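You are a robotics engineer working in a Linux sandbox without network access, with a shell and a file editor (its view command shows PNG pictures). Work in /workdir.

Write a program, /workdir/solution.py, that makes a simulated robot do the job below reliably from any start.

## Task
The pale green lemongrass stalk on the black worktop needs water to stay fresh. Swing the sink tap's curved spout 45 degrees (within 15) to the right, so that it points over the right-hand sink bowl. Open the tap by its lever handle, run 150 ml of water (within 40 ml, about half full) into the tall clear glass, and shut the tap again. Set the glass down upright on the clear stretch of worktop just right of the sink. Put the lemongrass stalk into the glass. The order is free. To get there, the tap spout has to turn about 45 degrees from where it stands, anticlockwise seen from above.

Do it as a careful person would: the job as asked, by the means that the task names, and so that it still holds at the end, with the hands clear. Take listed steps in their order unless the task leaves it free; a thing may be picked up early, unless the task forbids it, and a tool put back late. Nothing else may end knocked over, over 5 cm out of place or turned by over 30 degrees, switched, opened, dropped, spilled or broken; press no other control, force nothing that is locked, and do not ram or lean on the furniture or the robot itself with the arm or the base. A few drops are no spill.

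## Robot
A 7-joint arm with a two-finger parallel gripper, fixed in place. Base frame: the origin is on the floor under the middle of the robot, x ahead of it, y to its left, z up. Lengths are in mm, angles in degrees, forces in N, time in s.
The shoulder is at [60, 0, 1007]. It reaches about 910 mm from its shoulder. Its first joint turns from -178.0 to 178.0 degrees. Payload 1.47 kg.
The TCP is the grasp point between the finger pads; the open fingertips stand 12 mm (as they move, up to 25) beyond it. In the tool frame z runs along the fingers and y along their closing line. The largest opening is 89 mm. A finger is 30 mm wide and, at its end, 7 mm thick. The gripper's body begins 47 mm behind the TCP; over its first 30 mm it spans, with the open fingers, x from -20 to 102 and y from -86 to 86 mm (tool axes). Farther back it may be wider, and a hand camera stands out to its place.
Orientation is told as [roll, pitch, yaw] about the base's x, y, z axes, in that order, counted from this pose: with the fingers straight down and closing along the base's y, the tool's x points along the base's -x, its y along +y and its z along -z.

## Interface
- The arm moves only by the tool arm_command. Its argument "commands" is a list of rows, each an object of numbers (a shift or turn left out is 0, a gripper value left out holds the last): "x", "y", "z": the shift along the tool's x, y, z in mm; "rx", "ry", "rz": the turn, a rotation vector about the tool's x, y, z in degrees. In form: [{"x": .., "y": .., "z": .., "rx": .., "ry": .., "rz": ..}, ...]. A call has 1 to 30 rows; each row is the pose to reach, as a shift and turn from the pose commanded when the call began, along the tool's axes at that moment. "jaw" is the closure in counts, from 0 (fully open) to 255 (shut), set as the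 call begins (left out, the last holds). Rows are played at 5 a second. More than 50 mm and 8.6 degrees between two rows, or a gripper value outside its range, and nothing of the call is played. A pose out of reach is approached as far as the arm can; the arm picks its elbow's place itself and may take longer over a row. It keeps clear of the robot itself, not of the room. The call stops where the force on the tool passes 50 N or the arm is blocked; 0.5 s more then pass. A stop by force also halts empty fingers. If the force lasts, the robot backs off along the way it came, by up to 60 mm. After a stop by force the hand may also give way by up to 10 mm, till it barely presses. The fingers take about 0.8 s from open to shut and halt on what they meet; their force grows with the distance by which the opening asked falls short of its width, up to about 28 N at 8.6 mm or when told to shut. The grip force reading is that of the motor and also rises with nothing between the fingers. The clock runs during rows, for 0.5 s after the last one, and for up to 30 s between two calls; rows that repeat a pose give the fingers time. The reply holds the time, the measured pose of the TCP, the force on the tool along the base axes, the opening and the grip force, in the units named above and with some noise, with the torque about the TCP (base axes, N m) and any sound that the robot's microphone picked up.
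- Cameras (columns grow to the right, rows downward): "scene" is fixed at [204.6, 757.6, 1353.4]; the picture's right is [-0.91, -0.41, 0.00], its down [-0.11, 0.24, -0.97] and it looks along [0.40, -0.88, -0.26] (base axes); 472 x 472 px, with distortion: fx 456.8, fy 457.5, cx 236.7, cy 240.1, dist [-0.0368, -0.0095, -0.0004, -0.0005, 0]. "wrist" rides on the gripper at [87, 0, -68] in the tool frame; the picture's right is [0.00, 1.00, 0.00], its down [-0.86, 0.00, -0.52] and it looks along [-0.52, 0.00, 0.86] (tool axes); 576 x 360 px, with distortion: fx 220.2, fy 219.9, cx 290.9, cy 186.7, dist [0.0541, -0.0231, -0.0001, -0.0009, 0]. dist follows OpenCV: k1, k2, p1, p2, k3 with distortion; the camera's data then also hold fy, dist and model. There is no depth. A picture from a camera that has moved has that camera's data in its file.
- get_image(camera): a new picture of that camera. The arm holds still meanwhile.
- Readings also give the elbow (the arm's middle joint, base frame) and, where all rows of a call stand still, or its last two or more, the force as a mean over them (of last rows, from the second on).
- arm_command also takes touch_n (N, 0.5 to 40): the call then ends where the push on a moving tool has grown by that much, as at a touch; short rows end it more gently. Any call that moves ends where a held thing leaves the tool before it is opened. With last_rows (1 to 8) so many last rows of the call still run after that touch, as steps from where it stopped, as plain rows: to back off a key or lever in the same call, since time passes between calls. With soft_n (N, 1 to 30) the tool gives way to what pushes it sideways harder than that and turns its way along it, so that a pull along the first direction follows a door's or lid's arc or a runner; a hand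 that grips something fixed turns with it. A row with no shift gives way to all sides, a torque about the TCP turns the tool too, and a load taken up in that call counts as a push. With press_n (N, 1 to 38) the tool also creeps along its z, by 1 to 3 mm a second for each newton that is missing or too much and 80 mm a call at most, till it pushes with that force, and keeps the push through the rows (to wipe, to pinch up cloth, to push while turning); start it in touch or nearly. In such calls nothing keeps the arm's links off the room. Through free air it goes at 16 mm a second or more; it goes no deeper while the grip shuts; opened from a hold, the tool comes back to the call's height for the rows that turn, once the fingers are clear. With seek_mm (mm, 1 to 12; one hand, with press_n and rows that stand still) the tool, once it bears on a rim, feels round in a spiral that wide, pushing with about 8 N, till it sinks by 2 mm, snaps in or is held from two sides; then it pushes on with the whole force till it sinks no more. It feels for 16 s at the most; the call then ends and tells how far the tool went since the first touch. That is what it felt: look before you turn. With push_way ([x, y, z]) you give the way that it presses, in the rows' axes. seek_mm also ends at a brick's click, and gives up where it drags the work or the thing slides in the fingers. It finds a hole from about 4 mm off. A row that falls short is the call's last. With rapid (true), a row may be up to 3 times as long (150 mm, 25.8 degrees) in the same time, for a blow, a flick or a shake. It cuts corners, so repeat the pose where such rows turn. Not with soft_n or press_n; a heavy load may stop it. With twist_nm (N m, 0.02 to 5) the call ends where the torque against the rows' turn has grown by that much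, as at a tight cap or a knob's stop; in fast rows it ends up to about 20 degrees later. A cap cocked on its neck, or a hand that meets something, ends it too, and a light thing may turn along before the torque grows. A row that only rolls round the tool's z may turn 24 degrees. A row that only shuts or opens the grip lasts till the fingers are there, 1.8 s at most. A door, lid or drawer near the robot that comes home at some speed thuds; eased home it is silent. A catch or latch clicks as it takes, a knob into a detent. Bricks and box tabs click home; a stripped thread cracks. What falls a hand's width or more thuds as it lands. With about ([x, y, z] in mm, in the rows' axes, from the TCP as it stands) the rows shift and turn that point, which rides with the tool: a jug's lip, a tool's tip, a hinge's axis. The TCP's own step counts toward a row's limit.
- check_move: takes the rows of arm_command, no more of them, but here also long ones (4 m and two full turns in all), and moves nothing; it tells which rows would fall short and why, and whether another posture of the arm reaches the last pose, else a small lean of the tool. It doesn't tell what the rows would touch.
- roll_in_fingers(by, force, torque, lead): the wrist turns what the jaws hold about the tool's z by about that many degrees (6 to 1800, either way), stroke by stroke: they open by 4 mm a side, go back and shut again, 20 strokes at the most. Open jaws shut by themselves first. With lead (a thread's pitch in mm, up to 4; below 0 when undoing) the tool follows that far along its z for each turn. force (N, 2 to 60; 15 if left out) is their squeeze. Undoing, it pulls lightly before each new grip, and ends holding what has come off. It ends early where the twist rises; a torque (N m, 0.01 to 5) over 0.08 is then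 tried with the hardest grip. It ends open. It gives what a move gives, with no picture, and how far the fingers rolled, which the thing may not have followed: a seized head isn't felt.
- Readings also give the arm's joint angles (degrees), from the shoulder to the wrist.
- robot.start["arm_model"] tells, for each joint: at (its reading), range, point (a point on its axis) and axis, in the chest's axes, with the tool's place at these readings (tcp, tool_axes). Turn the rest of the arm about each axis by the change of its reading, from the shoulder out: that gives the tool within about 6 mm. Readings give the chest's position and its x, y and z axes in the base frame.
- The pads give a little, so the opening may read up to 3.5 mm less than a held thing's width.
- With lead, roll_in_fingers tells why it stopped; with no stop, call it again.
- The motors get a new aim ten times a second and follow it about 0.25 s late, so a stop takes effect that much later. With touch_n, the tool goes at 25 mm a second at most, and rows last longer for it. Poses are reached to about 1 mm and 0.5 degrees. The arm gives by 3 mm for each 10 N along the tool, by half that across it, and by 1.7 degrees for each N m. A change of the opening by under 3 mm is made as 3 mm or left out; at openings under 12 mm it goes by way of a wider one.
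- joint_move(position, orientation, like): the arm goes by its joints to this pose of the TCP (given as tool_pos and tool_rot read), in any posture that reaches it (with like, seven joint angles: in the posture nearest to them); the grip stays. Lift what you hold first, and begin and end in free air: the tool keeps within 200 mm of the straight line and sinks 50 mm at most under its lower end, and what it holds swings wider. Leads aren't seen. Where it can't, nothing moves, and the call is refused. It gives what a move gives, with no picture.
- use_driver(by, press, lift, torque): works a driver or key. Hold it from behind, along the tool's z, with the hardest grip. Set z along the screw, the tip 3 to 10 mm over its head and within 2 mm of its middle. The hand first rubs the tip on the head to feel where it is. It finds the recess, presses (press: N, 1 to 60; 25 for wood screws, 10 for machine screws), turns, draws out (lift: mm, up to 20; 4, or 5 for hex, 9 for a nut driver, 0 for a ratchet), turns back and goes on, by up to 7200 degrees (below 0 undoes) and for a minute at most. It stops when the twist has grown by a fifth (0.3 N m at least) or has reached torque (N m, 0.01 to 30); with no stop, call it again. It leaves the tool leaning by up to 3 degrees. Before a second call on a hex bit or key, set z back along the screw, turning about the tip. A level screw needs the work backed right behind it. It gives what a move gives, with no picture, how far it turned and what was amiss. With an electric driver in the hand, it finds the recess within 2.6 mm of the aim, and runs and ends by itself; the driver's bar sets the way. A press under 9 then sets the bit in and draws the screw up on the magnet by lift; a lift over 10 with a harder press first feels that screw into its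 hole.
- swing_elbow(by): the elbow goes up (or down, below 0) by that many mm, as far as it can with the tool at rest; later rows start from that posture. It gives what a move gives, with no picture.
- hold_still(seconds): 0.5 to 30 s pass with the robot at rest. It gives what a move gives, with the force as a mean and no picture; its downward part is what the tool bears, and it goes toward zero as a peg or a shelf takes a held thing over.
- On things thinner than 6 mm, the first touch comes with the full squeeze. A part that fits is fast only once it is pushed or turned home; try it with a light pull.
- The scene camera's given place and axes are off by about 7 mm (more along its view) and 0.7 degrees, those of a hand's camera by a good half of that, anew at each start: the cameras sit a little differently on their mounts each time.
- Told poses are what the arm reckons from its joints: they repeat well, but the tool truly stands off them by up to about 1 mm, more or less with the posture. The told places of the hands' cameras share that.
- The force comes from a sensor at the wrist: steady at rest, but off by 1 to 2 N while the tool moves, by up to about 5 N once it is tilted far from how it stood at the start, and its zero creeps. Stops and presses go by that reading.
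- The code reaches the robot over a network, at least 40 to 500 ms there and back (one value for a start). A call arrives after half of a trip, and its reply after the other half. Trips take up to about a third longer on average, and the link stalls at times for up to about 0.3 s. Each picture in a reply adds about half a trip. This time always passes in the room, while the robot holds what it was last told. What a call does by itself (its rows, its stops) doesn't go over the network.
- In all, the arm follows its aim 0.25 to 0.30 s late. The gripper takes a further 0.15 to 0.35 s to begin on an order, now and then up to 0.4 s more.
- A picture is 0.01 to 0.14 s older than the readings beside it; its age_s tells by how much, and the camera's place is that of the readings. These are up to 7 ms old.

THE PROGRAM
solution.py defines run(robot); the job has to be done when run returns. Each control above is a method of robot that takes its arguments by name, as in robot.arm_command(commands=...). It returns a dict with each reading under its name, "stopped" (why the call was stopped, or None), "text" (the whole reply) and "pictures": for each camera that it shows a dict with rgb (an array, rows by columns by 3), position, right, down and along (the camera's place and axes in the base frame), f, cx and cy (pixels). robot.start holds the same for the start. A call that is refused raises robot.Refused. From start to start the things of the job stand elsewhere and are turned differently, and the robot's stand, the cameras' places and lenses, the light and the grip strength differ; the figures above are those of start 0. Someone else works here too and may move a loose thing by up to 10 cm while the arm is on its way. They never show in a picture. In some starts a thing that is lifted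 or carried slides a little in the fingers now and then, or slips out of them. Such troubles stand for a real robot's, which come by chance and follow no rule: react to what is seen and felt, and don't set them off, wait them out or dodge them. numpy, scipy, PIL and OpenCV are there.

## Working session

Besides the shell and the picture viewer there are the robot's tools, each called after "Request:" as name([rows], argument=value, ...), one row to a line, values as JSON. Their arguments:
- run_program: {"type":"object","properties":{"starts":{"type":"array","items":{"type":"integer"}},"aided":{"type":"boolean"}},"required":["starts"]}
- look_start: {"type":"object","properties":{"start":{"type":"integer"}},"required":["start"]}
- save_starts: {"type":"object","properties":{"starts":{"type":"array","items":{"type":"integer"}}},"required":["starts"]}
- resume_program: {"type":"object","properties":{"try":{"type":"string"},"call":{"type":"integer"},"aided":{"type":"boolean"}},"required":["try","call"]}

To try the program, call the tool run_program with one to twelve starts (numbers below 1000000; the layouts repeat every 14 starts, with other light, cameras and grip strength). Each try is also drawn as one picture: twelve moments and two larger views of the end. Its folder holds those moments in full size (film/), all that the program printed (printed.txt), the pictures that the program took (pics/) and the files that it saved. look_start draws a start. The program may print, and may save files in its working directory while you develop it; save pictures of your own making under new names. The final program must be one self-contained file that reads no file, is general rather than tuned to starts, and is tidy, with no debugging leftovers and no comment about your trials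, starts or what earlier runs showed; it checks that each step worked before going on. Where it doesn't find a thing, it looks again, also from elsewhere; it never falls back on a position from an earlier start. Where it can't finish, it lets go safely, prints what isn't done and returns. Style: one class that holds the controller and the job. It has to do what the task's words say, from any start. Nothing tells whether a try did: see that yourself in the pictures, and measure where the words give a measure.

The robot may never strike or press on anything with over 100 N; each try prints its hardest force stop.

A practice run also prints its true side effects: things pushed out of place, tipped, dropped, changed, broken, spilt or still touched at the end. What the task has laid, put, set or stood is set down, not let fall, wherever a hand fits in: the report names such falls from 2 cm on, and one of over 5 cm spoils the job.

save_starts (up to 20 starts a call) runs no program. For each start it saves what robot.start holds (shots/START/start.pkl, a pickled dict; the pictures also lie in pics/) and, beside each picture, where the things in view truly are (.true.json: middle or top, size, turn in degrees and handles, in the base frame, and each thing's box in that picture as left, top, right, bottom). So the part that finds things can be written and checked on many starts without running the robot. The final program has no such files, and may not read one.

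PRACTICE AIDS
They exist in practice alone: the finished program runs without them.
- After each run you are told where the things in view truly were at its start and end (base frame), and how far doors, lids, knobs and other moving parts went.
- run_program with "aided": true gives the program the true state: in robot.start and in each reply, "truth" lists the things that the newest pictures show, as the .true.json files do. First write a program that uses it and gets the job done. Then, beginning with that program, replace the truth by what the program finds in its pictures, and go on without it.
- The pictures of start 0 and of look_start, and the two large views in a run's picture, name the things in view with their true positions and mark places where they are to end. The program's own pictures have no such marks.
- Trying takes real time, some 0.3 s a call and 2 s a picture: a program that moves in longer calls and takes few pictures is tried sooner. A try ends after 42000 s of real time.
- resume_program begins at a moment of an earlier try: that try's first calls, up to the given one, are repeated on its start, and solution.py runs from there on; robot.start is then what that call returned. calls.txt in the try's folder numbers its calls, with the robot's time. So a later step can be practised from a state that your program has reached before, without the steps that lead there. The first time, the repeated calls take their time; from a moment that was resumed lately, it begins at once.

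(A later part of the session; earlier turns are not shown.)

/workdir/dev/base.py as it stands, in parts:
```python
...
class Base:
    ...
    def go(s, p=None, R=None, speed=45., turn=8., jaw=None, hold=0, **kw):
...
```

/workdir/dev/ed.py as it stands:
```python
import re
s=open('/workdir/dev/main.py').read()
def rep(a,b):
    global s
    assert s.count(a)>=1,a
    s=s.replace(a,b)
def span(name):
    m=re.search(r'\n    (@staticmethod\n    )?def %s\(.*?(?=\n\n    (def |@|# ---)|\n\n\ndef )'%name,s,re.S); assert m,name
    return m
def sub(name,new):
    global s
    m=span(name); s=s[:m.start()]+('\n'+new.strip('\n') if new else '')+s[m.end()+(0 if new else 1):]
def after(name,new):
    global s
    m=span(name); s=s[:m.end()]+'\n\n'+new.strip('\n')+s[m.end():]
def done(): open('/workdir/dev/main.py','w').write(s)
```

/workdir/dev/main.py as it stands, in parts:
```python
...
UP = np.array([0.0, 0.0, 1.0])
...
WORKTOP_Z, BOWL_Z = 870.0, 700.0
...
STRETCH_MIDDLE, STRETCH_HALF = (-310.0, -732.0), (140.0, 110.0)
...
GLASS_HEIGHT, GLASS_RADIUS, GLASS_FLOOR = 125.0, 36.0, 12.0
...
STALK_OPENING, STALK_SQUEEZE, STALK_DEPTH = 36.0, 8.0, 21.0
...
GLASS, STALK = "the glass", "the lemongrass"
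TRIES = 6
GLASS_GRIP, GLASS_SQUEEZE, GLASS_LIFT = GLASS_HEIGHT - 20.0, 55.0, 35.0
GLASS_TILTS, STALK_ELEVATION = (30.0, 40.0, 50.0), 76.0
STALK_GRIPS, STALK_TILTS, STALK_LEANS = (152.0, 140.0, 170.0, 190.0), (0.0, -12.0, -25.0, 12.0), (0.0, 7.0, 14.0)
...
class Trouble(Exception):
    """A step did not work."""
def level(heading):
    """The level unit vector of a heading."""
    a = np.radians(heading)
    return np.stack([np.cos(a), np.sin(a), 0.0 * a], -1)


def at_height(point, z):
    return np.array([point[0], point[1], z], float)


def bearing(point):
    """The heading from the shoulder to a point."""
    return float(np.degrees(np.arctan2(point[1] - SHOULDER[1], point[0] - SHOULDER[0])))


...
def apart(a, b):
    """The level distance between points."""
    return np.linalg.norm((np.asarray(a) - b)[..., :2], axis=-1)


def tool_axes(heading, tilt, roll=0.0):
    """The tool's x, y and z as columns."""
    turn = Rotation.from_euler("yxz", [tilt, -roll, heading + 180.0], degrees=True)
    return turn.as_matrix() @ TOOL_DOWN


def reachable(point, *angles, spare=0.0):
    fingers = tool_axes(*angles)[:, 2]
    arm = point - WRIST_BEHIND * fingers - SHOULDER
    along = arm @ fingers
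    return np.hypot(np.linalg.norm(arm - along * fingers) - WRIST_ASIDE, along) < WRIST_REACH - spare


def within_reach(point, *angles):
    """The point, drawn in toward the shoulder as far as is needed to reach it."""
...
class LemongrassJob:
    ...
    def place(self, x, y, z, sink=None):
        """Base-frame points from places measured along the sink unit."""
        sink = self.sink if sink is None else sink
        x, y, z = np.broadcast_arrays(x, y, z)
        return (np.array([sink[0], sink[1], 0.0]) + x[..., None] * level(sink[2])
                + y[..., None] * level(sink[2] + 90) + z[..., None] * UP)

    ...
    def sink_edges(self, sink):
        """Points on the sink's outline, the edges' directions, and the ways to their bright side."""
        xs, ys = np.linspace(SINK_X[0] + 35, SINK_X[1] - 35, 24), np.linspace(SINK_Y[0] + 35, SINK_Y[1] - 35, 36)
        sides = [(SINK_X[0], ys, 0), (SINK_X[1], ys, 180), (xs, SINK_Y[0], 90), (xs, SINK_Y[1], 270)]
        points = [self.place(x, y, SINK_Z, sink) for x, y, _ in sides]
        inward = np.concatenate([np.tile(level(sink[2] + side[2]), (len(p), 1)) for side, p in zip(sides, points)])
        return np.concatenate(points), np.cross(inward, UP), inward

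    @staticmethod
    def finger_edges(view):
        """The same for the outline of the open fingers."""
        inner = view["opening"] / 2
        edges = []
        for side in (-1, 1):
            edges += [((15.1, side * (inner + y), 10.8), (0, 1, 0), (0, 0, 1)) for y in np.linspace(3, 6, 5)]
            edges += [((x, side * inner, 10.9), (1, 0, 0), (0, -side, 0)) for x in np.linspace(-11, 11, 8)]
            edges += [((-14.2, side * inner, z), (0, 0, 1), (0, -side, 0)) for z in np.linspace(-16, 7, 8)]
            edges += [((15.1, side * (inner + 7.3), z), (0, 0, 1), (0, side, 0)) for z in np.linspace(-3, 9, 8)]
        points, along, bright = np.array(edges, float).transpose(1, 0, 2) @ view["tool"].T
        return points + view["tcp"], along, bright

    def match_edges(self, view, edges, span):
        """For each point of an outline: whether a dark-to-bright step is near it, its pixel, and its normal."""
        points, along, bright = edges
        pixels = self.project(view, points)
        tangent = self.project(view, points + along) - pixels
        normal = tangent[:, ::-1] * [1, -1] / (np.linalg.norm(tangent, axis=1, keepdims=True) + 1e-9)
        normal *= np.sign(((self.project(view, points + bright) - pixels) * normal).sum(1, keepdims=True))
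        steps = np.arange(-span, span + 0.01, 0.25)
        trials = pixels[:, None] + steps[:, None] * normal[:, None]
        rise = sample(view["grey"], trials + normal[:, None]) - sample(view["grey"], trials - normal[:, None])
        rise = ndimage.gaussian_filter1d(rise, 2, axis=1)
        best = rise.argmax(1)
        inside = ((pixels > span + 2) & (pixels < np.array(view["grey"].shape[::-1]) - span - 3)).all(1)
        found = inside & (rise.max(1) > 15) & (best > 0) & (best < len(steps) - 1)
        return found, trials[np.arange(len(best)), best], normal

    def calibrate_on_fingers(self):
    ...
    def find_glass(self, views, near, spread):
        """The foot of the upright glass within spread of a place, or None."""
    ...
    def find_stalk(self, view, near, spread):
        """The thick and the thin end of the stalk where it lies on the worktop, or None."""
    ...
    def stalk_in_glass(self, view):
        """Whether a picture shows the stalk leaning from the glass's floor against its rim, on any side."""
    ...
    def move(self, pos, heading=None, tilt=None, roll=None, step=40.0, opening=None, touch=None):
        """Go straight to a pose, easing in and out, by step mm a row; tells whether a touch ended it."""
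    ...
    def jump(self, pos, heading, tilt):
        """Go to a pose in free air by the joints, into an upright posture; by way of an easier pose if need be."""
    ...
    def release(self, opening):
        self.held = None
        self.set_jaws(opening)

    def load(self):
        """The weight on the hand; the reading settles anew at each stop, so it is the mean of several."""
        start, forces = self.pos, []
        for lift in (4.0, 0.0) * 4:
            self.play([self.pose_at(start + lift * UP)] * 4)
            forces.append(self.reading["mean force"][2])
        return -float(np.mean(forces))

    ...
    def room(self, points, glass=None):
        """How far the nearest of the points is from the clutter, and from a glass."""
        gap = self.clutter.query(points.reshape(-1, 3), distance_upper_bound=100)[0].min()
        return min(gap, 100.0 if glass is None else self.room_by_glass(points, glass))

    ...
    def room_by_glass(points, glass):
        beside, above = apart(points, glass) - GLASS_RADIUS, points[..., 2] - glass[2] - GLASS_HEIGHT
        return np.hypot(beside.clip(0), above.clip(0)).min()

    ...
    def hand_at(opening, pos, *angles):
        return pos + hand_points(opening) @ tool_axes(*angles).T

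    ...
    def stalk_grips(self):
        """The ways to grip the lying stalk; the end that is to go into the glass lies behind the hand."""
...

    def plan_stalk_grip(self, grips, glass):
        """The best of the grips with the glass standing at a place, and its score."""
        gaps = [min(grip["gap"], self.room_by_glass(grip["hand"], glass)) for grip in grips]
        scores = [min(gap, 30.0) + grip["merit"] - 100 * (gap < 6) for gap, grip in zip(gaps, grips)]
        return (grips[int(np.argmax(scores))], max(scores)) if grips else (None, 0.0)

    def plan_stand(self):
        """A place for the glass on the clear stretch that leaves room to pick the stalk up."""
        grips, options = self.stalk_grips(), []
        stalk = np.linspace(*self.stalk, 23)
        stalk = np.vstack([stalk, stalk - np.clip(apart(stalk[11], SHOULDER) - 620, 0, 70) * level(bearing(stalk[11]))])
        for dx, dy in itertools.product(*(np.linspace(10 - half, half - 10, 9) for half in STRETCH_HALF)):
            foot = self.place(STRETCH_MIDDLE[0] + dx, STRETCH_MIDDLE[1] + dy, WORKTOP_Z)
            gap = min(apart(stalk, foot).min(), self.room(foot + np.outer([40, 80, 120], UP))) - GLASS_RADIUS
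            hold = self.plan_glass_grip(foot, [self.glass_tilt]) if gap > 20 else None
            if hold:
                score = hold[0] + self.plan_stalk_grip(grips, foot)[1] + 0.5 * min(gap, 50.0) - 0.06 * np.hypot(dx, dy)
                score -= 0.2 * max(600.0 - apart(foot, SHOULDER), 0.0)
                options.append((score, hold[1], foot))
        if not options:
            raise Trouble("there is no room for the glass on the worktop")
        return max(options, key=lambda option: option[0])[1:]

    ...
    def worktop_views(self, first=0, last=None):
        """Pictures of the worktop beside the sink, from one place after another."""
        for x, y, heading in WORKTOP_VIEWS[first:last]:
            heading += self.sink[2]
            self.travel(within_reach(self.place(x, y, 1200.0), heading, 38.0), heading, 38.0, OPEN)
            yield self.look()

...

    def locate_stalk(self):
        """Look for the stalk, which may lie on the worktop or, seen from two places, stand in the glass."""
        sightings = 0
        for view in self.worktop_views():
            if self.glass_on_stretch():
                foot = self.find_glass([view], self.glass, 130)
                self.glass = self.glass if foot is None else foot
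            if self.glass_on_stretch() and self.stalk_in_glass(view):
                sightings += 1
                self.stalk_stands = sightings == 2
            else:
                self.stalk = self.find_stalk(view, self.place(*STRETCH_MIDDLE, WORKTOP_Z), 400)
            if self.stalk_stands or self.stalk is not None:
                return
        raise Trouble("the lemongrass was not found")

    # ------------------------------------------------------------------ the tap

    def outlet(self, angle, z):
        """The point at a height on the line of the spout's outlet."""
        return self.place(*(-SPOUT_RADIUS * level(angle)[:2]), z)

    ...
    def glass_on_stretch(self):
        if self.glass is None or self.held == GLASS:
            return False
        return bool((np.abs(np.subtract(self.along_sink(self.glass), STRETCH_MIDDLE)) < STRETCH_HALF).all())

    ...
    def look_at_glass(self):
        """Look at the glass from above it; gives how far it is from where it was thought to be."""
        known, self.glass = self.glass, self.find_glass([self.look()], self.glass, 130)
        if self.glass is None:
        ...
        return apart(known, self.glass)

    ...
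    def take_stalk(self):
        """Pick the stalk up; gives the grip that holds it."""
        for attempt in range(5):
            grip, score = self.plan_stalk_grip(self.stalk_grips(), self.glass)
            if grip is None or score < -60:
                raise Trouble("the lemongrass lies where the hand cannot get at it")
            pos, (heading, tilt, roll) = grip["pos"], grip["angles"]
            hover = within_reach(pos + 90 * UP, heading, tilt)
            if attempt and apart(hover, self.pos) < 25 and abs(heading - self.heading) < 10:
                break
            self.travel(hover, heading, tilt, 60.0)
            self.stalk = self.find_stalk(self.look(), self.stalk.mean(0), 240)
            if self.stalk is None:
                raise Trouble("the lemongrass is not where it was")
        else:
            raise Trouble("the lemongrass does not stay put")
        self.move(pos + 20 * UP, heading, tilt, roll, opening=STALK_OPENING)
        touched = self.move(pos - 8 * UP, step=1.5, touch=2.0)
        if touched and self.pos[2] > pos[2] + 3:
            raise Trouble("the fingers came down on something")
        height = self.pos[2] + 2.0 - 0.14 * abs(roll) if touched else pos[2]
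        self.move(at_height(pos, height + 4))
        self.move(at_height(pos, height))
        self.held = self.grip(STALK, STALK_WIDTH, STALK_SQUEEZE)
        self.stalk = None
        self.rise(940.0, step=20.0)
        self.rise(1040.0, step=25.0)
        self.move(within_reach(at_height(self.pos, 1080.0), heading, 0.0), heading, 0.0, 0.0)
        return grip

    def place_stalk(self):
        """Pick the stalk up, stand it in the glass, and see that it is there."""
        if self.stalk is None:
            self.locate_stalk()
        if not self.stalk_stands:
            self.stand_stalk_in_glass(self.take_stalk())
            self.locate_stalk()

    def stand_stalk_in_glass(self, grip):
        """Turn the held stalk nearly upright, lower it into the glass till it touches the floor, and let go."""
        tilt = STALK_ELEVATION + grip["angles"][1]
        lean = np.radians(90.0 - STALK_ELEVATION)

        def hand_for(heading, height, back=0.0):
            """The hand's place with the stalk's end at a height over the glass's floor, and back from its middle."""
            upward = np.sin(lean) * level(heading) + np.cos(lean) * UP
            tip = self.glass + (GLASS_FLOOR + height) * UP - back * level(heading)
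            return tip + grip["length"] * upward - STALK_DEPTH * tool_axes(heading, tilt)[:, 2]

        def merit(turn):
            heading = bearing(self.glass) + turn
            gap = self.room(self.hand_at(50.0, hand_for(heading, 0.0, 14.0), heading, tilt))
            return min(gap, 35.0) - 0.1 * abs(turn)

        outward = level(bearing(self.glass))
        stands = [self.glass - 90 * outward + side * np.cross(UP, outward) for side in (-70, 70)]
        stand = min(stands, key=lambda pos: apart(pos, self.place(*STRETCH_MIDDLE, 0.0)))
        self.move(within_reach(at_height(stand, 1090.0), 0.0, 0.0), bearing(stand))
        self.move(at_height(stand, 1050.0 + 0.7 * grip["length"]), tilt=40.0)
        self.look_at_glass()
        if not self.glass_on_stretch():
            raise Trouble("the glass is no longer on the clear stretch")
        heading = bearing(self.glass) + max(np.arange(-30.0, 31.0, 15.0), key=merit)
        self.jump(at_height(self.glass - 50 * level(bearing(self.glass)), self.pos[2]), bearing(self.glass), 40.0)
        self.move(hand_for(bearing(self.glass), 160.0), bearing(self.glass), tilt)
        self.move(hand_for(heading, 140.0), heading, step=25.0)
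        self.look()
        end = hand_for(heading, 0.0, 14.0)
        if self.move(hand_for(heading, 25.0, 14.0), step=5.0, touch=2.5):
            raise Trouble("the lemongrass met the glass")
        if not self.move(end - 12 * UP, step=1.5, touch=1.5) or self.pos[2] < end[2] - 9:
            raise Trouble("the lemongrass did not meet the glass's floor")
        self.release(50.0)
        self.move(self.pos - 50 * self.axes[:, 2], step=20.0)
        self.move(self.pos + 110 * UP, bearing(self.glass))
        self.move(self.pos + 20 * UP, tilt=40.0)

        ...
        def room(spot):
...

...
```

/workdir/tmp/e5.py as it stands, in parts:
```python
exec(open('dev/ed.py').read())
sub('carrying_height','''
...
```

View /workdir/tmp/m.png

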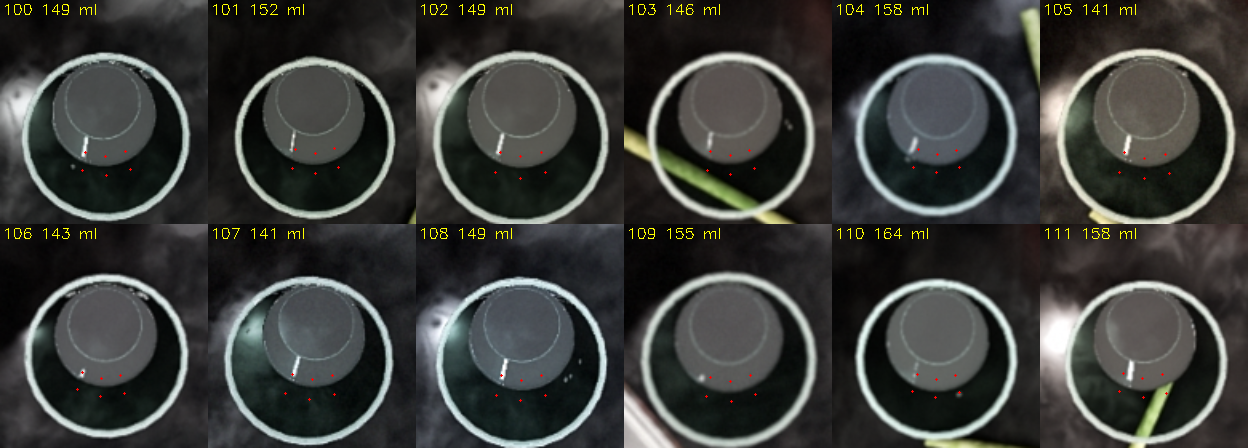

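View /workdir/runs/022_start103/pics/161_wrist.png

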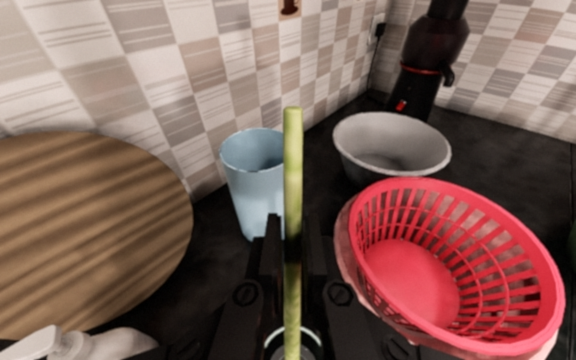

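```bash
cd /workdir && cp dev/main.py dev/main_v3.py && python3 - <<'EOF'
import json
print([t for t in json.load(open('/workdir/shots/0/pics/000_scene.true.json'))['things'] if 'worktop' in t['name']])
exec(open('dev/ed.py').read())
sub('plan_stalk_grip','''
    @staticmethod
    def stalk_pose(grip, glass, heading, height, back=0.0):
        """The hand's pose with the held stalk's end at a height over the glass's floor, and back from its middle."""
        tilt, lean = STALK_ELEVATION + grip["angles"][1], np.radians(90.0 - STALK_ELEVATION)
        upward = np.sin(lean) * level(heading) + np.cos(lean) * UP
        tip = glass + (GLASS_FLOOR + height) * UP - back * level(heading)
        return tip + grip["length"] * upward - STALK_DEPTH * tool_axes(heading, tilt)[:, 2], heading, tilt

    def reaches_glass(self, grip, glass):
        """Whether the arm can hold the stalk over the glass with a grip."""
        return reachable(*self.stalk_pose(grip, glass, bearing(glass), STALK_OVER_GLASS))

    def plan_stalk_grip(self, grips, glass):
        """The score of the best of the grips with the glass standing at a place, and that grip."""
        options = [(-200.0, None)]
        for grip in grips:
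            gap = min(grip["gap"], self.room_by_glass(grip["hand"], glass))
            if gap >= 6:
                options.append((min(gap, 30.0) + grip["merit"] - 30 * (not self.reaches_glass(grip, glass)), grip))
        return max(options, key=lambda option: option[0])
''')
rep('self.plan_stalk_grip(grips, foot)[1]','self.plan_stalk_grip(grips, foot)[0]')
rep('''            grip, score = self.plan_stalk_grip(self.stalk_grips(), self.glass)
            if grip is None or score < -60:''','''            _, grip = self.plan_stalk_grip(self.stalk_grips(), self.glass)
            if grip is None:''')
rep('GLASS_TILTS, STALK_ELEVATION = (30.0, 40.0, 50.0), 76.0','GLASS_TILTS, STALK_ELEVATION, STALK_OVER_GLASS = (30.0, 40.0, 50.0), 76.0, 160.0')
sub('stand_stalk_in_glass','''
    def stand_stalk_in_glass(self, grip):
        """Turn the held stalk nearly upright, lower it into the glass till it touches the floor, and let go."""
        def merit(turn):
            pose = self.stalk_pose(grip, self.glass, bearing(self.glass) + turn, 0.0, 14.0)
            return min(self.room(self.hand_at(50.0, *pose)), 35.0) - 0.1 * abs(turn)

        outward = level(bearing(self.glass))
        stands = [self.glass - 90 * outward + side * np.cross(UP, outward) for side in (-70, 70)]
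        stand = min(stands, key=lambda pos: apart(pos, self.place(*STRETCH_MIDDLE, 0.0)))
        self.move(within_reach(at_height(stand, 1090.0), 0.0, 0.0), bearing(stand))
        self.move(within_reach(at_height(stand, 1050.0 + 0.7 * grip["length"]), self.heading, 40.0), tilt=40.0)
        self.look_at_glass()
        if not self.glass_on_stretch():
            raise Trouble("the glass is no longer on the clear stretch")
        if not self.reaches_glass(grip, self.glass):
            raise Trouble("the lemongrass has to be gripped anew to reach the glass")
        outward = bearing(self.glass)
        heading = outward + max(np.arange(-30.0, 31.0, 15.0), key=merit)
        self.jump(within_reach(at_height(self.glass - 50 * level(outward), self.pos[2]), outward, 40.0), outward, 40.0)
        self.move(*self.stalk_pose(grip, self.glass, outward, STALK_OVER_GLASS))
        self.move(*self.stalk_pose(grip, self.glass, heading, STALK_OVER_GLASS - 20), step=25.0)
        end = self.stalk_pose(grip, self.glass, heading, 0.0, 14.0)[0]
        if self.move(end + 25 * UP, step=5.0, touch=2.5):
            raise Trouble("the lemongrass met the glass")
        if not self.move(end - 12 * UP, step=1.5, touch=1.5) or self.pos[2] < end[2] - 9:
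            raise Trouble("the lemongrass did not meet the glass's floor")
        self.release(50.0)
        self.move(self.pos - 50 * self.axes[:, 2], step=20.0)
        self.move(self.pos + 110 * UP, outward)
        self.move(within_reach(self.pos + 20 * UP, outward, 40.0), tilt=40.0)
''')
rep('''        outward = level(bearing(self.glass))
        stands = [self.glass - 90 * outward + side * np.cross(UP, outward) for side in (-70, 70)]''','''        outward = bearing(self.glass)
        stands = [self.glass - 90 * level(outward) + side * level(outward + 90) for side in (-70, 70)]''')
sub('locate_stalk','''
    def locate_stalk(self):
        """Look for the stalk till two views agree that it stands in the glass, or on where it lies."""
        standing, lying = 0, []
        for view in self.worktop_views():
            if self.glass_on_stretch():
                foot = self.find_glass([view], self.glass, 130)
                self.glass = self.glass if foot is None else foot
            if self.glass_on_stretch() and self.stalk_in_glass(view):
                standing += 1
                self.stalk_stands = standing == 2
            elif (ends := self.find_stalk(view, self.place(*STRETCH_MIDDLE, WORKTOP_Z), 400)) is not None:
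                if any(apart(ends.mean(0), earlier.mean(0)) < 20 for earlier in lying):
                    self.stalk = ends
                lying.append(ends)
            if self.stalk_stands or self.stalk is not None:
                return
        if standing or not lying:
            raise Trouble("the lemongrass was not found")
        self.stalk = lying[-1]
''')
done()
EOF
python3 --version; awk 'length>120' dev/main.py; time timeout 560 python3 dev/ksim.py 0 70
```

```text
[{'name': 'worktop beside the sink', 'top': [500.0, -470.0, 870.0], 'size': [300.0, 360.0], 'yaw': -90.0}]
Python 3.13.15
elbow [(15, 1122, 'pull_lever'), (55, 1122, 'pull_lever'), (17, 1123, 'pull_lever'), (50, 1123, 'pull_lever'), (66, 1123, 'pull_lever')]
j5 [(14, -78, 'grip_glass'), (21, -78, 'grip_glass'), (23, -78, 'grip_glass'), (27, -78, 'grip_glass'), (37, -78, 'grip_glass')]
j7 [(20, -167, 'Jtake_stalk'), (23, -167, 'take_stalk'), (30, -167, 'take_stalk'), (69, -165, 'take_stalk'), (3, -160, 'take_stalk')]
j6 [(48, -81, 'stand_stalk_in_glass'), (31, -74, 'stand_stalk_in_glass'), (28, -72, 'stand_stalk_in_glass'), (59, -71, 'stand_stalk_in_glass'), (14, -57, 'Jrun_water')]
j4 [(48, -162, 'stand_stalk_in_glass'), (12, -159, 'Jrun_water'), (30, -159, 'Jrun_water'), (34, -159, 'Jrun_water'), (54, -159, 'Jrun_water')]
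clut [(54, 4, 'take_stalk'), (28, 12, 'rise'), (8, 27, 'take_stalk'), (35, 28, 'take_stalk'), (31, 29, 'grip')]
cab [(57, 36, 'Jtake_stalk'), (60, 37, 'Jtake_stalk'), (54, 40, 'Jtake_stalk'), (41, 51, 'Jtake_stalk'), (12, 55, 'Jhover_over_glass')]
spout [(0, 16, 'run_water'), (1, 16, 'run_water'), (2, 16, 'run_water'), (3, 16, 'run_water'), (4, 16, 'run_water')]
real	1m23.700s
user	2m42.040s
sys	0m0.195s
```

```bash
cd /workdir && cp dev/main.py solution.py && python3 -c "import solution" && md5sum solution.py
```

```text
7decacbc2e4828f384393bfb26b6c41d  solution.py
```

Request:
run_program(starts=[112,113,114,115,116,117,118,119,120,121,122,123])

```text
start 112: the program ran to its end; ended at 229 s after 96 calls; force stops 0; side effects: none; picture: runs/023_start112/film.png
truly, at the start (base frame, mm): tap spout middle [732.0, 262.0, 1142.0], turned to 0.0 degrees (shut 0.0, open 60.0); tall glass middle [577.0, -453.0, 933.0], turned 16.0 degrees; worktop beside the sink top [500.0, -470.0, 870.0], turned -90.0 degrees; lemongrass stalk middle [335.0, -392.0, 877.0], turned 79.0 degrees
truly, at the end (base frame, mm): tap spout middle [758.0, 204.0, 1142.0], turned to 48.3 degrees (shut 0.0, open 60.0); tall glass middle [500.0, -467.0, 933.0], turned 11.0 degrees; worktop beside the sink top [500.0, -470.0, 870.0], turned -90.0 degrees; lemongrass stalk middle [516.0, -481.0, 987.0], turned -44.0 degrees; soap dispenser pump middle [753.0, -401.0, 1028.0], slid to -0.0 (shut 0.0, open 13.0); red colander middle [500.0, -780.0, 943.0], turned -90.0 degrees; pink basin middle [500.0, -780.0, 926.0], turned -90.0 degrees; soap dispenser middle [750.0, -410.0, 938.0], turned -110.0 degrees; utensil holder middle [780.0, -710.0, 970.0],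 turned -90.0 degrees; round board middle [885.0, -470.0, 1004.0], turned -90.0 degrees
truly, parts that move: tap spout turns from 0 (shut) to 60 (open) degrees: 0 at the start, -0.2 to 48.4 on the way, 48.3 at the end; soap dispenser pump slides from 0 (shut) to 13 (open) mm: -0 at the start, -0 to -0 on the way, -0 at the end; tap lever turns from 0 (shut) to 40 (open) degrees: 0 at the start, 0 to 15.2 on the way, 0.1 at the end
Done, with about 167 ml in the glass.

start 113: the program ran to its end; ended at 325 s after 128 calls; force stops 0; side effects: none; picture: runs/023_start113/film.png
truly, at the start (base frame, mm): tap spout middle [732.0, 212.0, 1142.0], turned to 0.0 degrees (shut 0.0, open 60.0); tall glass middle [529.0, -558.0, 933.0], turned -143.0 degrees; worktop beside the sink top [500.0, -520.0, 870.0], turned -90.0 degrees; lemongrass stalk middle [355.0, -410.0, 877.0], turned 98.0 degrees
truly, at the end (base frame, mm): tap spout middle [759.0, 153.0, 1142.0], turned to 49.0 degrees (shut 0.0, open 60.0); tall glass middle [500.0, -520.0, 933.0], turned -152.0 degrees; worktop beside the sink top [500.0, -520.0, 870.0], turned -90.0 degrees; lemongrass stalk middle [510.0, -540.0, 987.0], turned -62.0 degrees; soap dispenser pump middle [753.0, -451.0, 1028.0], slid to -0.0 (shut 0.0, open 13.0); red colander middle [500.0, -830.0, 943.0], turned -90.0 degrees; pink basin middle [500.0, -830.0, 926.0], turned -90.0 degrees; soap dispenser middle [750.0, -460.0, 938.0], turned -110.0 degrees; utensil holder middle [780.0, -760.0, 970.0], turned -90.0 degrees; round board middle [885.0, -520.0, 1004.0], turned -90.0 degrees
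truly, parts that move: tap spout turns from 0 (shut) to 60 (open) degrees: 0 at the start, -0.4 to 49 on the way, 49 at the end; soap dispenser pump slides from 0 (shut) to 13 (open) mm: -0 at the start, -0 to -0 on the way, -0 at the end; tap lever turns from 0 (shut) to 40 (open) degrees: 0 at the start, 0 to 14.5 on the way, 0 at the end
place_stalk: the lemongrass met the glass
Done, with about 161 ml in the glass.

start 114: the program ran to its end; ended at 185 s after 118 calls; force stops 0; side effects: tall glass tipped; sink sponge was pushed out of place; tall glass was dropped, not set down; picture: runs/023_start114/film.png
truly, at the start (base frame, mm): tap spout middle [782.0, 212.0, 1142.0], turned to 0.0 degrees (shut 0.0, open 60.0); tall glass middle [598.0, -375.0, 933.0], turned 33.0 degrees; worktop beside the sink top [550.0, -520.0, 870.0], turned -90.0 degrees; lemongrass stalk middle [393.0, -469.0, 877.0], turned 66.0 degrees
truly, at the end (base frame, mm): tap spout middle [809.0, 153.0, 1142.0], turned to 48.7 degrees (shut 0.0, open 60.0); tall glass middle [635.0, -149.0, 731.0], turned 177.0 degrees; worktop beside the sink top [550.0, -520.0, 870.0], turned -90.0 degrees; lemongrass stalk middle [393.0, -469.0, 877.0], turned 66.0 degrees; soap dispenser pump middle [803.0, -451.0, 1028.0], slid to -0.0 (shut 0.0, open 13.0)
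truly, parts that move: tap spout turns from 0 (shut) to 60 (open) degrees: 0 at the start, 0 to 48.7 on the way, 48.7 at the end; soap dispenser pump slides from 0 (shut) to 13 (open) mm: -0 at the start, -0 to -0 on the way, -0 at the end; tap lever turns from 0 (shut) to 40 (open) degrees: 0 at the start, 0 to 0 on the way, 0 at the end
fill_glass: the glass slipped out of the fingers
fill_glass: the glass was not found standing
fill_glass: the glass was not found standing
fill_glass: the glass was not found standing
fill_glass: the glass was not found standing
fill_glass: the glass was not found standing
Not done: the glass is not filled; the glass is not set down; the lemongrass is not in the glass

start 115: the program ran to its end; ended at 228 s after 97 calls; force stops 0; side effects: none; picture: runs/023_start115/film.png
truly, at the start (base frame, mm): tap spout middle [732.0, 212.0, 1142.0], turned to 0.0 degrees (shut 0.0, open 60.0); tall glass middle [650.0, -381.0, 933.0], turned 54.0 degrees; worktop beside the sink top [500.0, -520.0, 870.0], turned -90.0 degrees; lemongrass stalk middle [447.0, -543.0, 877.0], turned 107.0 degrees
truly, at the end (base frame, mm): tap spout middle [759.0, 153.0, 1142.0], turned to 48.9 degrees (shut 0.0, open 60.0); tall glass middle [566.0, -519.0, 933.0], turned 41.0 degrees; worktop beside the sink top [500.0, -520.0, 870.0], turned -90.0 degrees; lemongrass stalk middle [580.0, -535.0, 987.0], turned -47.0 degrees; soap dispenser pump middle [753.0, -451.0, 1028.0], slid to -0.0 (shut 0.0, open 13.0); red colander middle [500.0, -830.0, 943.0], turned -90.0 degrees; pink basin middle [500.0, -830.0, 926.0], turned -90.0 degrees; soap dispenser middle [750.0, -460.0, 938.0], turned -110.0 degrees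; utensil holder middle [780.0, -760.0, 970.0], turned -90.0 degrees; round board middle [885.0, -520.0, 1004.0], turned -90.0 degrees
truly, parts that move: tap spout turns from 0 (shut) to 60 (open) degrees: 0 at the start, -0.4 to 48.9 on the way, 48.9 at the end; soap dispenser pump slides from 0 (shut) to 13 (open) mm: -0 at the start, -0 to -0 on the way, -0 at the end; tap lever turns from 0 (shut) to 40 (open) degrees: 0 at the start, 0 to 15 on the way, 0 at the end
Done, with about 173 ml in the glass.

start 116: the program ran to its end; ended at 185 s after 117 calls; force stops 0; side effects: tall glass tipped; picture: runs/023_start116/film.png
truly, at the start (base frame, mm): tap spout middle [732.0, 312.0, 1142.0], turned to 0.0 degrees (shut 0.0, open 60.0); tall glass middle [620.0, -521.0, 933.0], turned 12.0 degrees; worktop beside the sink top [500.0, -420.0, 870.0], turned -90.0 degrees; lemongrass stalk middle [359.0, -322.0, 877.0], turned -128.0 degrees
truly, at the end (base frame, mm): tap spout middle [760.0, 252.0, 1142.0], turned to 50.0 degrees (shut 0.0, open 60.0); tall glass middle [558.0, -40.0, 731.0], turned -161.0 degrees; worktop beside the sink top [500.0, -420.0, 870.0], turned -90.0 degrees; lemongrass stalk middle [359.0, -322.0, 877.0], turned -128.0 degrees; soap dispenser pump middle [753.0, -351.0, 1028.0], slid to -0.0 (shut 0.0, open 13.0)
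truly, parts that move: tap spout turns from 0 (shut) to 60 (open) degrees: 0 at the start, 0 to 50 on the way, 50 at the end; soap dispenser pump slides from 0 (shut) to 13 (open) mm: -0 at the start, -0 to -0 on the way, -0 at the end; tap lever turns from 0 (shut) to 40 (open) degrees: 0 at the start, 0 to 0 on the way, 0 at the end
fill_glass: the glass slipped out of the fingers
fill_glass: the glass was not found standing
fill_glass: the glass was not found standing
fill_glass: the glass was not found standing
fill_glass: the glass was not found standing
fill_glass: the glass was not found standing
Not done: the glass is not filled; the glass is not set down; the lemongrass is not in the glass

start 117: the program ran to its end; ended at 222 s after 101 calls; force stops 0; side effects: none; picture: runs/023_start117/film.png
truly, at the start (base frame, mm): tap spout middle [732.0, 212.0, 1142.0], turned to 0.0 degrees (shut 0.0, open 60.0); tall glass middle [352.0, -625.0, 933.0], turned 19.0 degrees; worktop beside the sink top [500.0, -520.0, 870.0], turned -90.0 degrees; lemongrass stalk middle [518.0, -537.0, 877.0], turned -169.0 degrees
truly, at the end (base frame, mm): tap spout middle [758.0, 154.0, 1142.0], turned to 48.2 degrees (shut 0.0, open 60.0); tall glass middle [629.0, -418.0, 933.0], turned 32.0 degrees; worktop beside the sink top [500.0, -520.0, 870.0], turned -90.0 degrees; lemongrass stalk middle [645.0, -431.0, 987.0], turned -36.0 degrees; red colander middle [500.0, -830.0, 943.0], turned -90.0 degrees; pink basin middle [500.0, -830.0, 926.0], turned -90.0 degrees
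truly, parts that move: tap spout turns from 0 (shut) to 60 (open) degrees: 0 at the start, -0.4 to 48.2 on the way, 48.2 at the end; soap dispenser pump slides from 0 (shut) to 13 (open) mm: -0 at the start, -0 to -0 on the way, -0 at the end; tap lever turns from 0 (shut) to 40 (open) degrees: 0 at the start, 0 to 15.2 on the way, 0.2 at the end
Done, with about 173 ml in the glass.

start 118: the program ran to its end; ended at 197 s after 97 calls; force stops 0; side effects: none; picture: runs/023_start118/film.png
truly, at the start (base frame, mm): tap spout middle [732.0, 312.0, 1142.0], turned to 0.0 degrees (shut 0.0, open 60.0); tall glass middle [651.0, -507.0, 933.0], turned 40.0 degrees; worktop beside the sink top [500.0, -420.0, 870.0], turned -90.0 degrees; lemongrass stalk middle [440.0, -446.0, 877.0], turned 155.0 degrees
truly, at the end (base frame, mm): tap spout middle [759.0, 253.0, 1142.0], turned to 49.3 degrees (shut 0.0, open 60.0); tall glass middle [533.0, -394.0, 933.0], turned 28.0 degrees; worktop beside the sink top [500.0, -420.0, 870.0], turned -90.0 degrees; lemongrass stalk middle [551.0, -407.0, 990.0], turned -40.0 degrees; soap dispenser pump middle [753.0, -351.0, 1028.0], slid to -0.0 (shut 0.0, open 13.0); red colander middle [500.0, -730.0, 943.0], turned -90.0 degrees; pink basin middle [500.0, -730.0, 926.0], turned -90.0 degrees; soap dispenser middle [750.0, -360.0, 938.0], turned -110.0 degrees; utensil holder middle [780.0, -660.0, 970.0], turned -90.0 degrees; round board middle [885.0, -420.0, 1004.0], turned -90.0 degrees
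truly, parts that move: tap spout turns from 0 (shut) to 60 (open) degrees: 0 at the start, -0.4 to 49.3 on the way, 49.3 at the end; soap dispenser pump slides from 0 (shut) to 13 (open) mm: -0 at the start, -0 to -0 on the way, -0 at the end; tap lever turns from 0 (shut) to 40 (open) degrees: 0 at the start, 0 to 15.5 on the way, 0 at the end
Done, with about 164 ml in the glass.

start 119: the program ran to its end; ended at 249 s after 105 calls; force stops 0; side effects: none; picture: runs/023_start119/film.png
truly, at the start (base frame, mm): tap spout middle [782.0, 262.0, 1142.0], turned to 0.0 degrees (shut 0.0, open 60.0); tall glass middle [619.0, -337.0, 933.0], turned 129.0 degrees; worktop beside the sink top [550.0, -470.0, 870.0], turned -90.0 degrees; lemongrass stalk middle [413.0, -445.0, 877.0], turned 8.0 degrees
truly, at the end (base frame, mm): tap spout middle [809.0, 203.0, 1142.0], turned to 48.7 degrees (shut 0.0, open 60.0); tall glass middle [552.0, -519.0, 933.0], turned 111.0 degrees; worktop beside the sink top [550.0, -470.0, 870.0], turned -90.0 degrees; lemongrass stalk middle [569.0, -531.0, 988.0], turned 133.0 degrees; soap dispenser pump middle [803.0, -401.0, 1028.0], slid to -0.0 (shut 0.0, open 13.0); red colander middle [550.0, -780.0, 943.0], turned -90.0 degrees; pink basin middle [550.0, -780.0, 926.0], turned -90.0 degrees; soap dispenser middle [800.0, -410.0, 938.0], turned -110.0 degrees; utensil holder middle [830.0, -710.0, 970.0], turned -90.0 degrees; round board middle [935.0, -470.0, 1004.0], turned -90.0 degrees
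truly, parts that move: tap spout turns from 0 (shut) to 60 (open) degrees: 0 at the start, -0.8 to 48.7 on the way, 48.7 at the end; soap dispenser pump slides from 0 (shut) to 13 (open) mm: -0 at the start, -0 to -0 on the way, -0 at the end; tap lever turns from 0 (shut) to 40 (open) degrees: 0 at the start, 0 to 15.5 on the way, 0 at the end
place_stalk: the fingers came down on something
Done, with about 143 ml in the glass.

start 120: the program ran to its end; ended at 207 s after 98 calls; force stops 0; side effects: none; picture: runs/023_start120/film.png
truly, at the start (base frame, mm): tap spout middle [682.0, 262.0, 1142.0], turned to 0.0 degrees (shut 0.0, open 60.0); tall glass middle [450.0, -417.0, 933.0], turned -153.0 degrees; worktop beside the sink top [450.0, -470.0, 870.0], turned -90.0 degrees; lemongrass stalk middle [441.0, -588.0, 877.0], turned -175.0 degrees
truly, at the end (base frame, mm): tap spout middle [709.0, 203.0, 1142.0], turned to 49.4 degrees (shut 0.0, open 60.0); tall glass middle [482.0, -421.0, 933.0], turned -152.0 degrees; worktop beside the sink top [450.0, -470.0, 870.0], turned -90.0 degrees; lemongrass stalk middle [496.0, -435.0, 987.0], turned 132.0 degrees; soap dispenser pump middle [703.0, -401.0, 1028.0], slid to -0.0 (shut 0.0, open 13.0); red colander middle [450.0, -780.0, 943.0], turned -90.0 degrees; pink basin middle [450.0, -780.0, 926.0], turned -90.0 degrees; soap dispenser middle [700.0, -410.0, 938.0], turned -110.0 degrees; utensil holder middle [730.0, -710.0, 970.0], turned -90.0 degrees; round board middle [835.0, -470.0, 1004.0], turned -90.0 degrees
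truly, parts that move: tap spout turns from 0 (shut) to 60 (open) degrees: 0 at the start, -0.2 to 49.4 on the way, 49.4 at the end; tap lever turns from 0 (shut) to 40 (open) degrees: 0 at the start, 0 to 15 on the way, 0.1 at the end; soap dispenser pump slides from 0 (shut) to 13 (open) mm: -0 at the start, -0 to -0 on the way, -0 at the end
Done, with about 173 ml in the glass.

start 121: the program ran to its end; ended at 200 s after 98 calls; force stops 0; side effects: none; picture: runs/023_start121/film.png
truly, at the start (base frame, mm): tap spout middle [732.0, 212.0, 1142.0], turned to 0.0 degrees (shut 0.0, open 60.0); tall glass middle [471.0, -415.0, 933.0], turned -75.0 degrees; worktop beside the sink top [500.0, -520.0, 870.0], turned -90.0 degrees; lemongrass stalk middle [327.0, -580.0, 877.0], turned -97.0 degrees
truly, at the end (base frame, mm): tap spout middle [758.0, 154.0, 1142.0], turned to 48.1 degrees (shut 0.0, open 60.0); tall glass middle [500.0, -517.0, 933.0], turned -78.0 degrees; worktop beside the sink top [500.0, -520.0, 870.0], turned -90.0 degrees; lemongrass stalk middle [514.0, -532.0, 987.0], turned -49.0 degrees; soap dispenser pump middle [753.0, -451.0, 1028.0], slid to -0.0 (shut 0.0, open 13.0); red colander middle [500.0, -830.0, 943.0], turned -90.0 degrees; pink basin middle [500.0, -830.0, 926.0], turned -90.0 degrees; soap dispenser middle [750.0, -460.0, 938.0], turned -110.0 degrees; utensil holder middle [780.0, -760.0, 970.0], turned -90.0 degrees; round board middle [885.0, -520.0, 1004.0], turned -90.0 degrees
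truly, parts that move: tap spout turns from 0 (shut) to 60 (open) degrees: 0 at the start, -0.6 to 48.2 on the way, 48.1 at the end; soap dispenser pump slides from 0 (shut) to 13 (open) mm: -0 at the start, -0 to -0 on the way, -0 at the end; tap lever turns from 0 (shut) to 40 (open) degrees: 0 at the start, 0 to 15 on the way, 0 at the end; basin cupboard right door turns from 0 (shut) to 100 (open) degrees: 0 at the start, 0 to 0 on the way, 0 at the end
Done, with about 149 ml in the glass.

start 122: the program ran to its end; ended at 215 s after 119 calls; force stops 0; side effects: tall glass tipped; sink sponge tipped; sink sponge was pushed out of place; picture: runs/023_start122/film.png
truly, at the start (base frame, mm): tap spout middle [732.0, 212.0, 1142.0], turned to 0.0 degrees (shut 0.0, open 60.0); tall glass middle [536.0, -426.0, 933.0], turned -138.0 degrees; worktop beside the sink top [500.0, -520.0, 870.0], turned -90.0 degrees; lemongrass stalk middle [363.0, -639.0, 877.0], turned 172.0 degrees
truly, at the end (base frame, mm): tap spout middle [758.0, 153.0, 1142.0], turned to 48.6 degrees (shut 0.0, open 60.0); tall glass middle [504.0, -138.0, 732.0], turned -7.0 degrees; worktop beside the sink top [500.0, -520.0, 870.0], turned -90.0 degrees; lemongrass stalk middle [363.0, -639.0, 877.0], turned 172.0 degrees; soap dispenser pump middle [753.0, -451.0, 1028.0], slid to -0.0 (shut 0.0, open 13.0)
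truly, parts that move: tap spout turns from 0 (shut) to 60 (open) degrees: 0 at the start, -0.3 to 48.6 on the way, 48.6 at the end; soap dispenser pump slides from 0 (shut) to 13 (open) mm: -0 at the start, -0 to -0 on the way, -0 at the end; tap lever turns from 0 (shut) to 40 (open) degrees: 0 at the start, 0 to 0 on the way, 0 at the end
fill_glass: the glass slipped out of the fingers
fill_glass: the glass is not where it was
fill_glass: the glass was not found standing
fill_glass: the glass was not found standing
fill_glass: the glass is not where it was
fill_glass: the glass was not found standing
Not done: the glass is not filled; the glass is not set down; the lemongrass is not in the glass

start 123: the program ran to its end; ended at 186 s after 96 calls; force stops 0; side effects: none; picture: runs/023_start123/film.png
truly, at the start (base frame, mm): tap spout middle [732.0, 212.0, 1142.0], turned to 0.0 degrees (shut 0.0, open 60.0); tall glass middle [662.0, -395.0, 933.0], turned -1.0 degrees; worktop beside the sink top [500.0, -520.0, 870.0], turned -90.0 degrees; lemongrass stalk middle [425.0, -576.0, 877.0], turned 10.0 degrees
truly, at the end (base frame, mm): tap spout middle [759.0, 153.0, 1142.0], turned to 48.9 degrees (shut 0.0, open 60.0); tall glass middle [500.0, -419.0, 933.0], turned 7.0 degrees; worktop beside the sink top [500.0, -520.0, 870.0], turned -90.0 degrees; lemongrass stalk middle [518.0, -433.0, 987.0], turned -39.0 degrees; soap dispenser pump middle [753.0, -451.0, 1028.0], slid to -0.0 (shut 0.0, open 13.0); red colander middle [500.0, -830.0, 943.0], turned -90.0 degrees; pink basin middle [500.0, -830.0, 926.0], turned -90.0 degrees; soap dispenser middle [750.0, -460.0, 938.0], turned -110.0 degrees; utensil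 holder middle [780.0, -760.0, 970.0], turned -90.0 degrees; round board middle [885.0, -520.0, 1004.0], turned -90.0 degrees
truly, parts that move: tap spout turns from 0 (shut) to 60 (open) degrees: 0 at the start, -0.4 to 48.9 on the way, 48.9 at the end; soap dispenser pump slides from 0 (shut) to 13 (open) mm: -0 at the start, -0 to -0 on the way, -0 at the end; tap lever turns from 0 (shut) to 40 (open) degrees: 0 at the start, 0 to 15.5 on the way, 0.1 at the end
Done, with about 178 ml in the glass.
```

```bash
cd /workdir; for r in 114 116 122; do echo == $r; sed -n '20,45p' runs/023_start$r/calls.txt | tr '\n' ';'; echo; ls runs/023_start$r/pics | grep png | head -16 | tr '\n' ' '; echo; ls runs/023_start$r/film | tr '\n' ' '; echo; done; echo; sed -n '20,45p' runs/023_start112/calls.txt | tr '\n' ';'
```

```text
== 114
20 39.8 s joint_move;21 41.2 s arm_command;22 41.4 s get_image;23 42.9 s arm_command;24 43.0 s get_image;25 46.2 s arm_command;26 48.3 s arm_command;27 50.0 s arm_command;28 51.9 s arm_command;29 53.6 s hold_still;30 55.0 s arm_command;31 55.1 s get_image;32 56.8 s arm_command;33 57.9 s joint_move;34 59.7 s arm_command;35 59.9 s get_image;36 61.9 s joint_move;37 62.0 s get_image;38 64.7 s joint_move;39 67.9 s arm_command;40 70.2 s arm_command;41 71.4 s arm_command;42 71.6 s get_image;43 72.9 s arm_command;44 75.0 s arm_command;45 76.7 s arm_command;
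000_scene.png 000_wrist.png 002_wrist.png 005_wrist.png 007_wrist.png 009_wrist.png 012_wrist.png 028_wrist.png 031_wrist.png 040_wrist.png 045_wrist.png 047_wrist.png 053_wrist.png 059_wrist.png 062_wrist.png 063_wrist.png 
00_0s.png 01_14s.png 02_31s.png 03_43s.png 04_54s.png 05_75s.png 06_88s.png 07_109s.png 08_124s.png 09_141s.png 10_168s.png 11_185s.png 
== 116
20 36.7 s joint_move;21 38.2 s arm_command;22 38.3 s get_image;23 39.8 s arm_command;24 39.9 s get_image;25 43.1 s arm_command;26 44.9 s arm_command;27 46.6 s arm_command;28 50.4 s arm_command;29 52.0 s hold_still;30 53.5 s arm_command;31 53.6 s get_image;32 55.1 s arm_command;33 58.6 s joint_move;34 60.4 s arm_command;35 60.5 s get_image;36 62.1 s joint_move;37 62.2 s get_image;38 64.9 s joint_move;39 67.8 s arm_command;40 69.8 s arm_command;41 71.0 s arm_command;42 71.2 s get_image;43 72.7 s arm_command;44 74.7 s arm_command;45 76.4 s arm_command;
000_scene.png 000_wrist.png 002_wrist.png 005_wrist.png 007_wrist.png 009_wrist.png 012_wrist.png 028_wrist.png 031_wrist.png 040_wrist.png 045_wrist.png 047_wrist.png 054_wrist.png 060_wrist.png 063_wrist.png 064_wrist.png 
00_0s.png 01_17s.png 02_29s.png 03_45s.png 04_59s.png 05_76s.png 06_87s.png 07_106s.png 08_119s.png 09_143s.png 10_160s.png 11_185s.png 
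== 122
20 45.2 s joint_move;21 46.9 s arm_command;22 47.2 s get_image;23 49.1 s arm_command;24 50.5 s joint_move;25 52.1 s arm_command;26 52.4 s get_image;27 54.1 s arm_command;28 54.6 s get_image;29 56.4 s arm_command;30 56.7 s get_image;31 60.2 s arm_command;32 62.5 s arm_command;33 64.3 s arm_command;34 67.6 s arm_command;35 69.4 s hold_still;36 71.1 s arm_command;37 71.4 s get_image;38 73.5 s arm_command;39 75.2 s joint_move;40 77.2 s arm_command;41 77.6 s get_image;42 79.8 s joint_move;43 80.1 s get_image;44 83.3 s joint_move;45 86.7 s arm_command;
000_scene.png 000_wrist.png 002_wrist.png 005_wrist.png 007_wrist.png 010_wrist.png 012_wrist.png 028_wrist.png 033_wrist.png 036_wrist.png 038_wrist.png 047_wrist.png 052_wrist.png 055_wrist.png 061_wrist.png 064_wrist.png 
00_0s.png 01_21s.png 02_36s.png 03_54s.png 04_73s.png 05_87s.png 06_105s.png 07_120s.png 08_142s.png 09_167s.png 10_187s.png 11_215s.png 

20 46.0 s joint_move;21 47.8 s arm_command;22 48.1 s get_image;23 50.0 s arm_command;24 50.5 s get_image;25 54.0 s arm_command;26 56.2 s arm_command;27 59.0 s arm_command;28 64.1 s arm_command;29 66.5 s arm_command;30 69.6 s arm_command;31 74.8 s arm_command;32 76.9 s arm_command;33 79.0 s arm_command;34 79.5 s get_image;35 82.7 s arm_command;36 85.2 s arm_command;37 88.5 s arm_command;38 91.4 s joint_move;39 93.7 s arm_command;40 96.5 s arm_command;41 98.9 s arm_command;42 100.2 s arm_command;43 102.2 s arm_command;44 106.4 s arm_command;45 108.4 s arm_command;
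```

View /workdir/runs/023_start114/film.png

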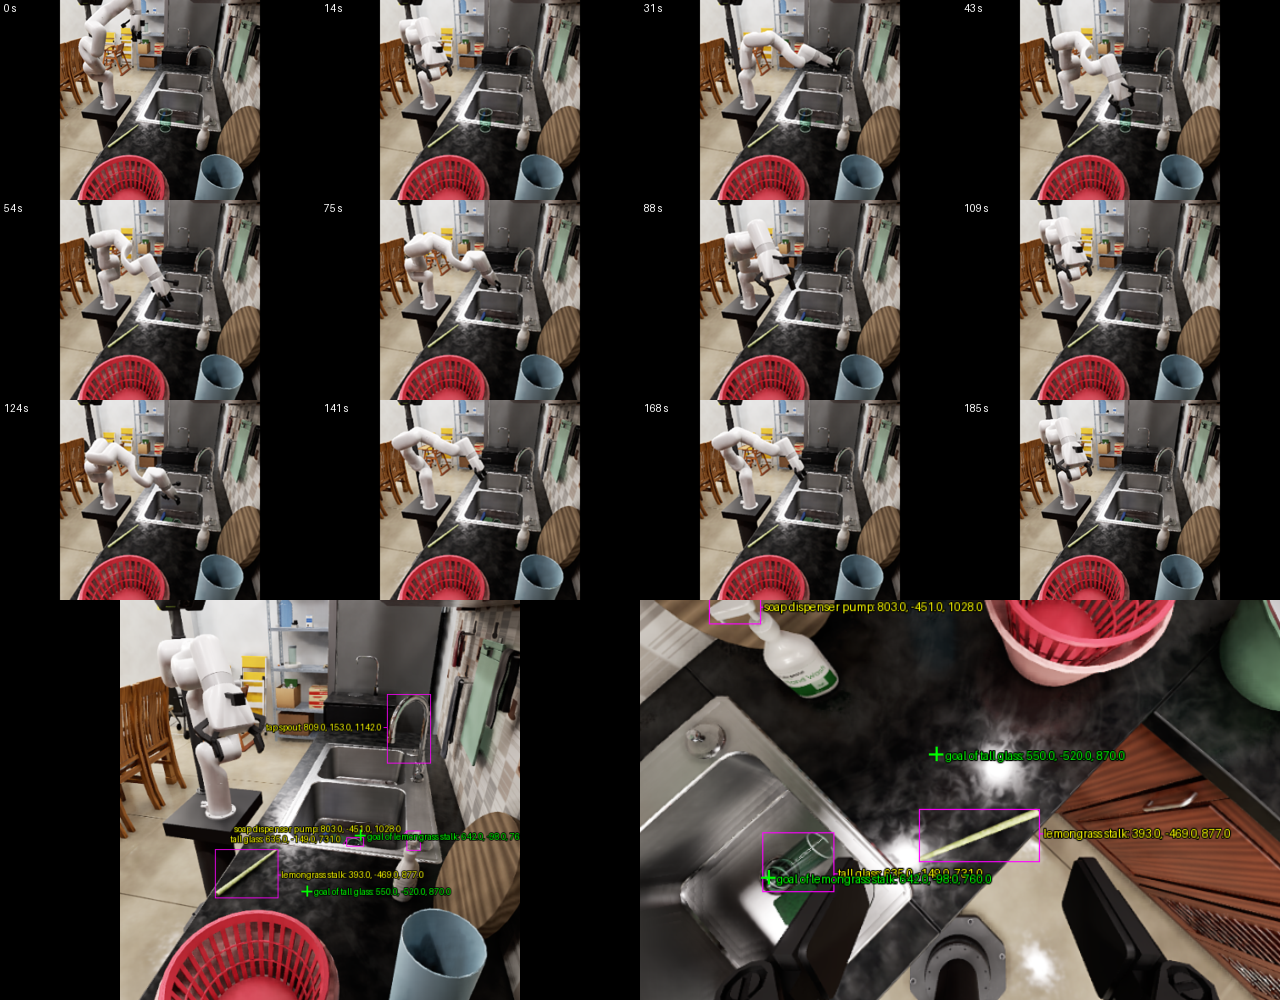

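```bash
cd /workdir && cp solution.py dev/main_v4.py && for r in 114 116 122; do python3 - <<EOF
import json,glob
for f in sorted(glob.glob('runs/023_start$r/pics/*wrist.json'))[6:11]:
    j=json.load(open(f)); print($r,f[-14:-11],[round(x) for x in j['position']])
EOF
done; cat dev/main.py dev/wrap.py > solution.py; sed -i 's/^TRIES = 6/TRIES = 1/' solution.py; python3 -c "import solution"
```

```text
114 028 [631, -397, 1148]
114 031 [631, -397, 1122]
114 040 [639, -293, 1148]
114 045 [554, -401, 1307]
114 047 [557, -577, 1308]
116 028 [621, -526, 1155]
116 031 [621, -526, 1130]
116 040 [581, -178, 1155]
116 045 [503, -303, 1307]
116 047 [529, -506, 1308]
122 028 [568, -451, 1148]
122 033 [559, -537, 1147]
122 036 [558, -556, 1148]
122 038 [558, -557, 1122]
122 047 [582, -288, 1148]
```

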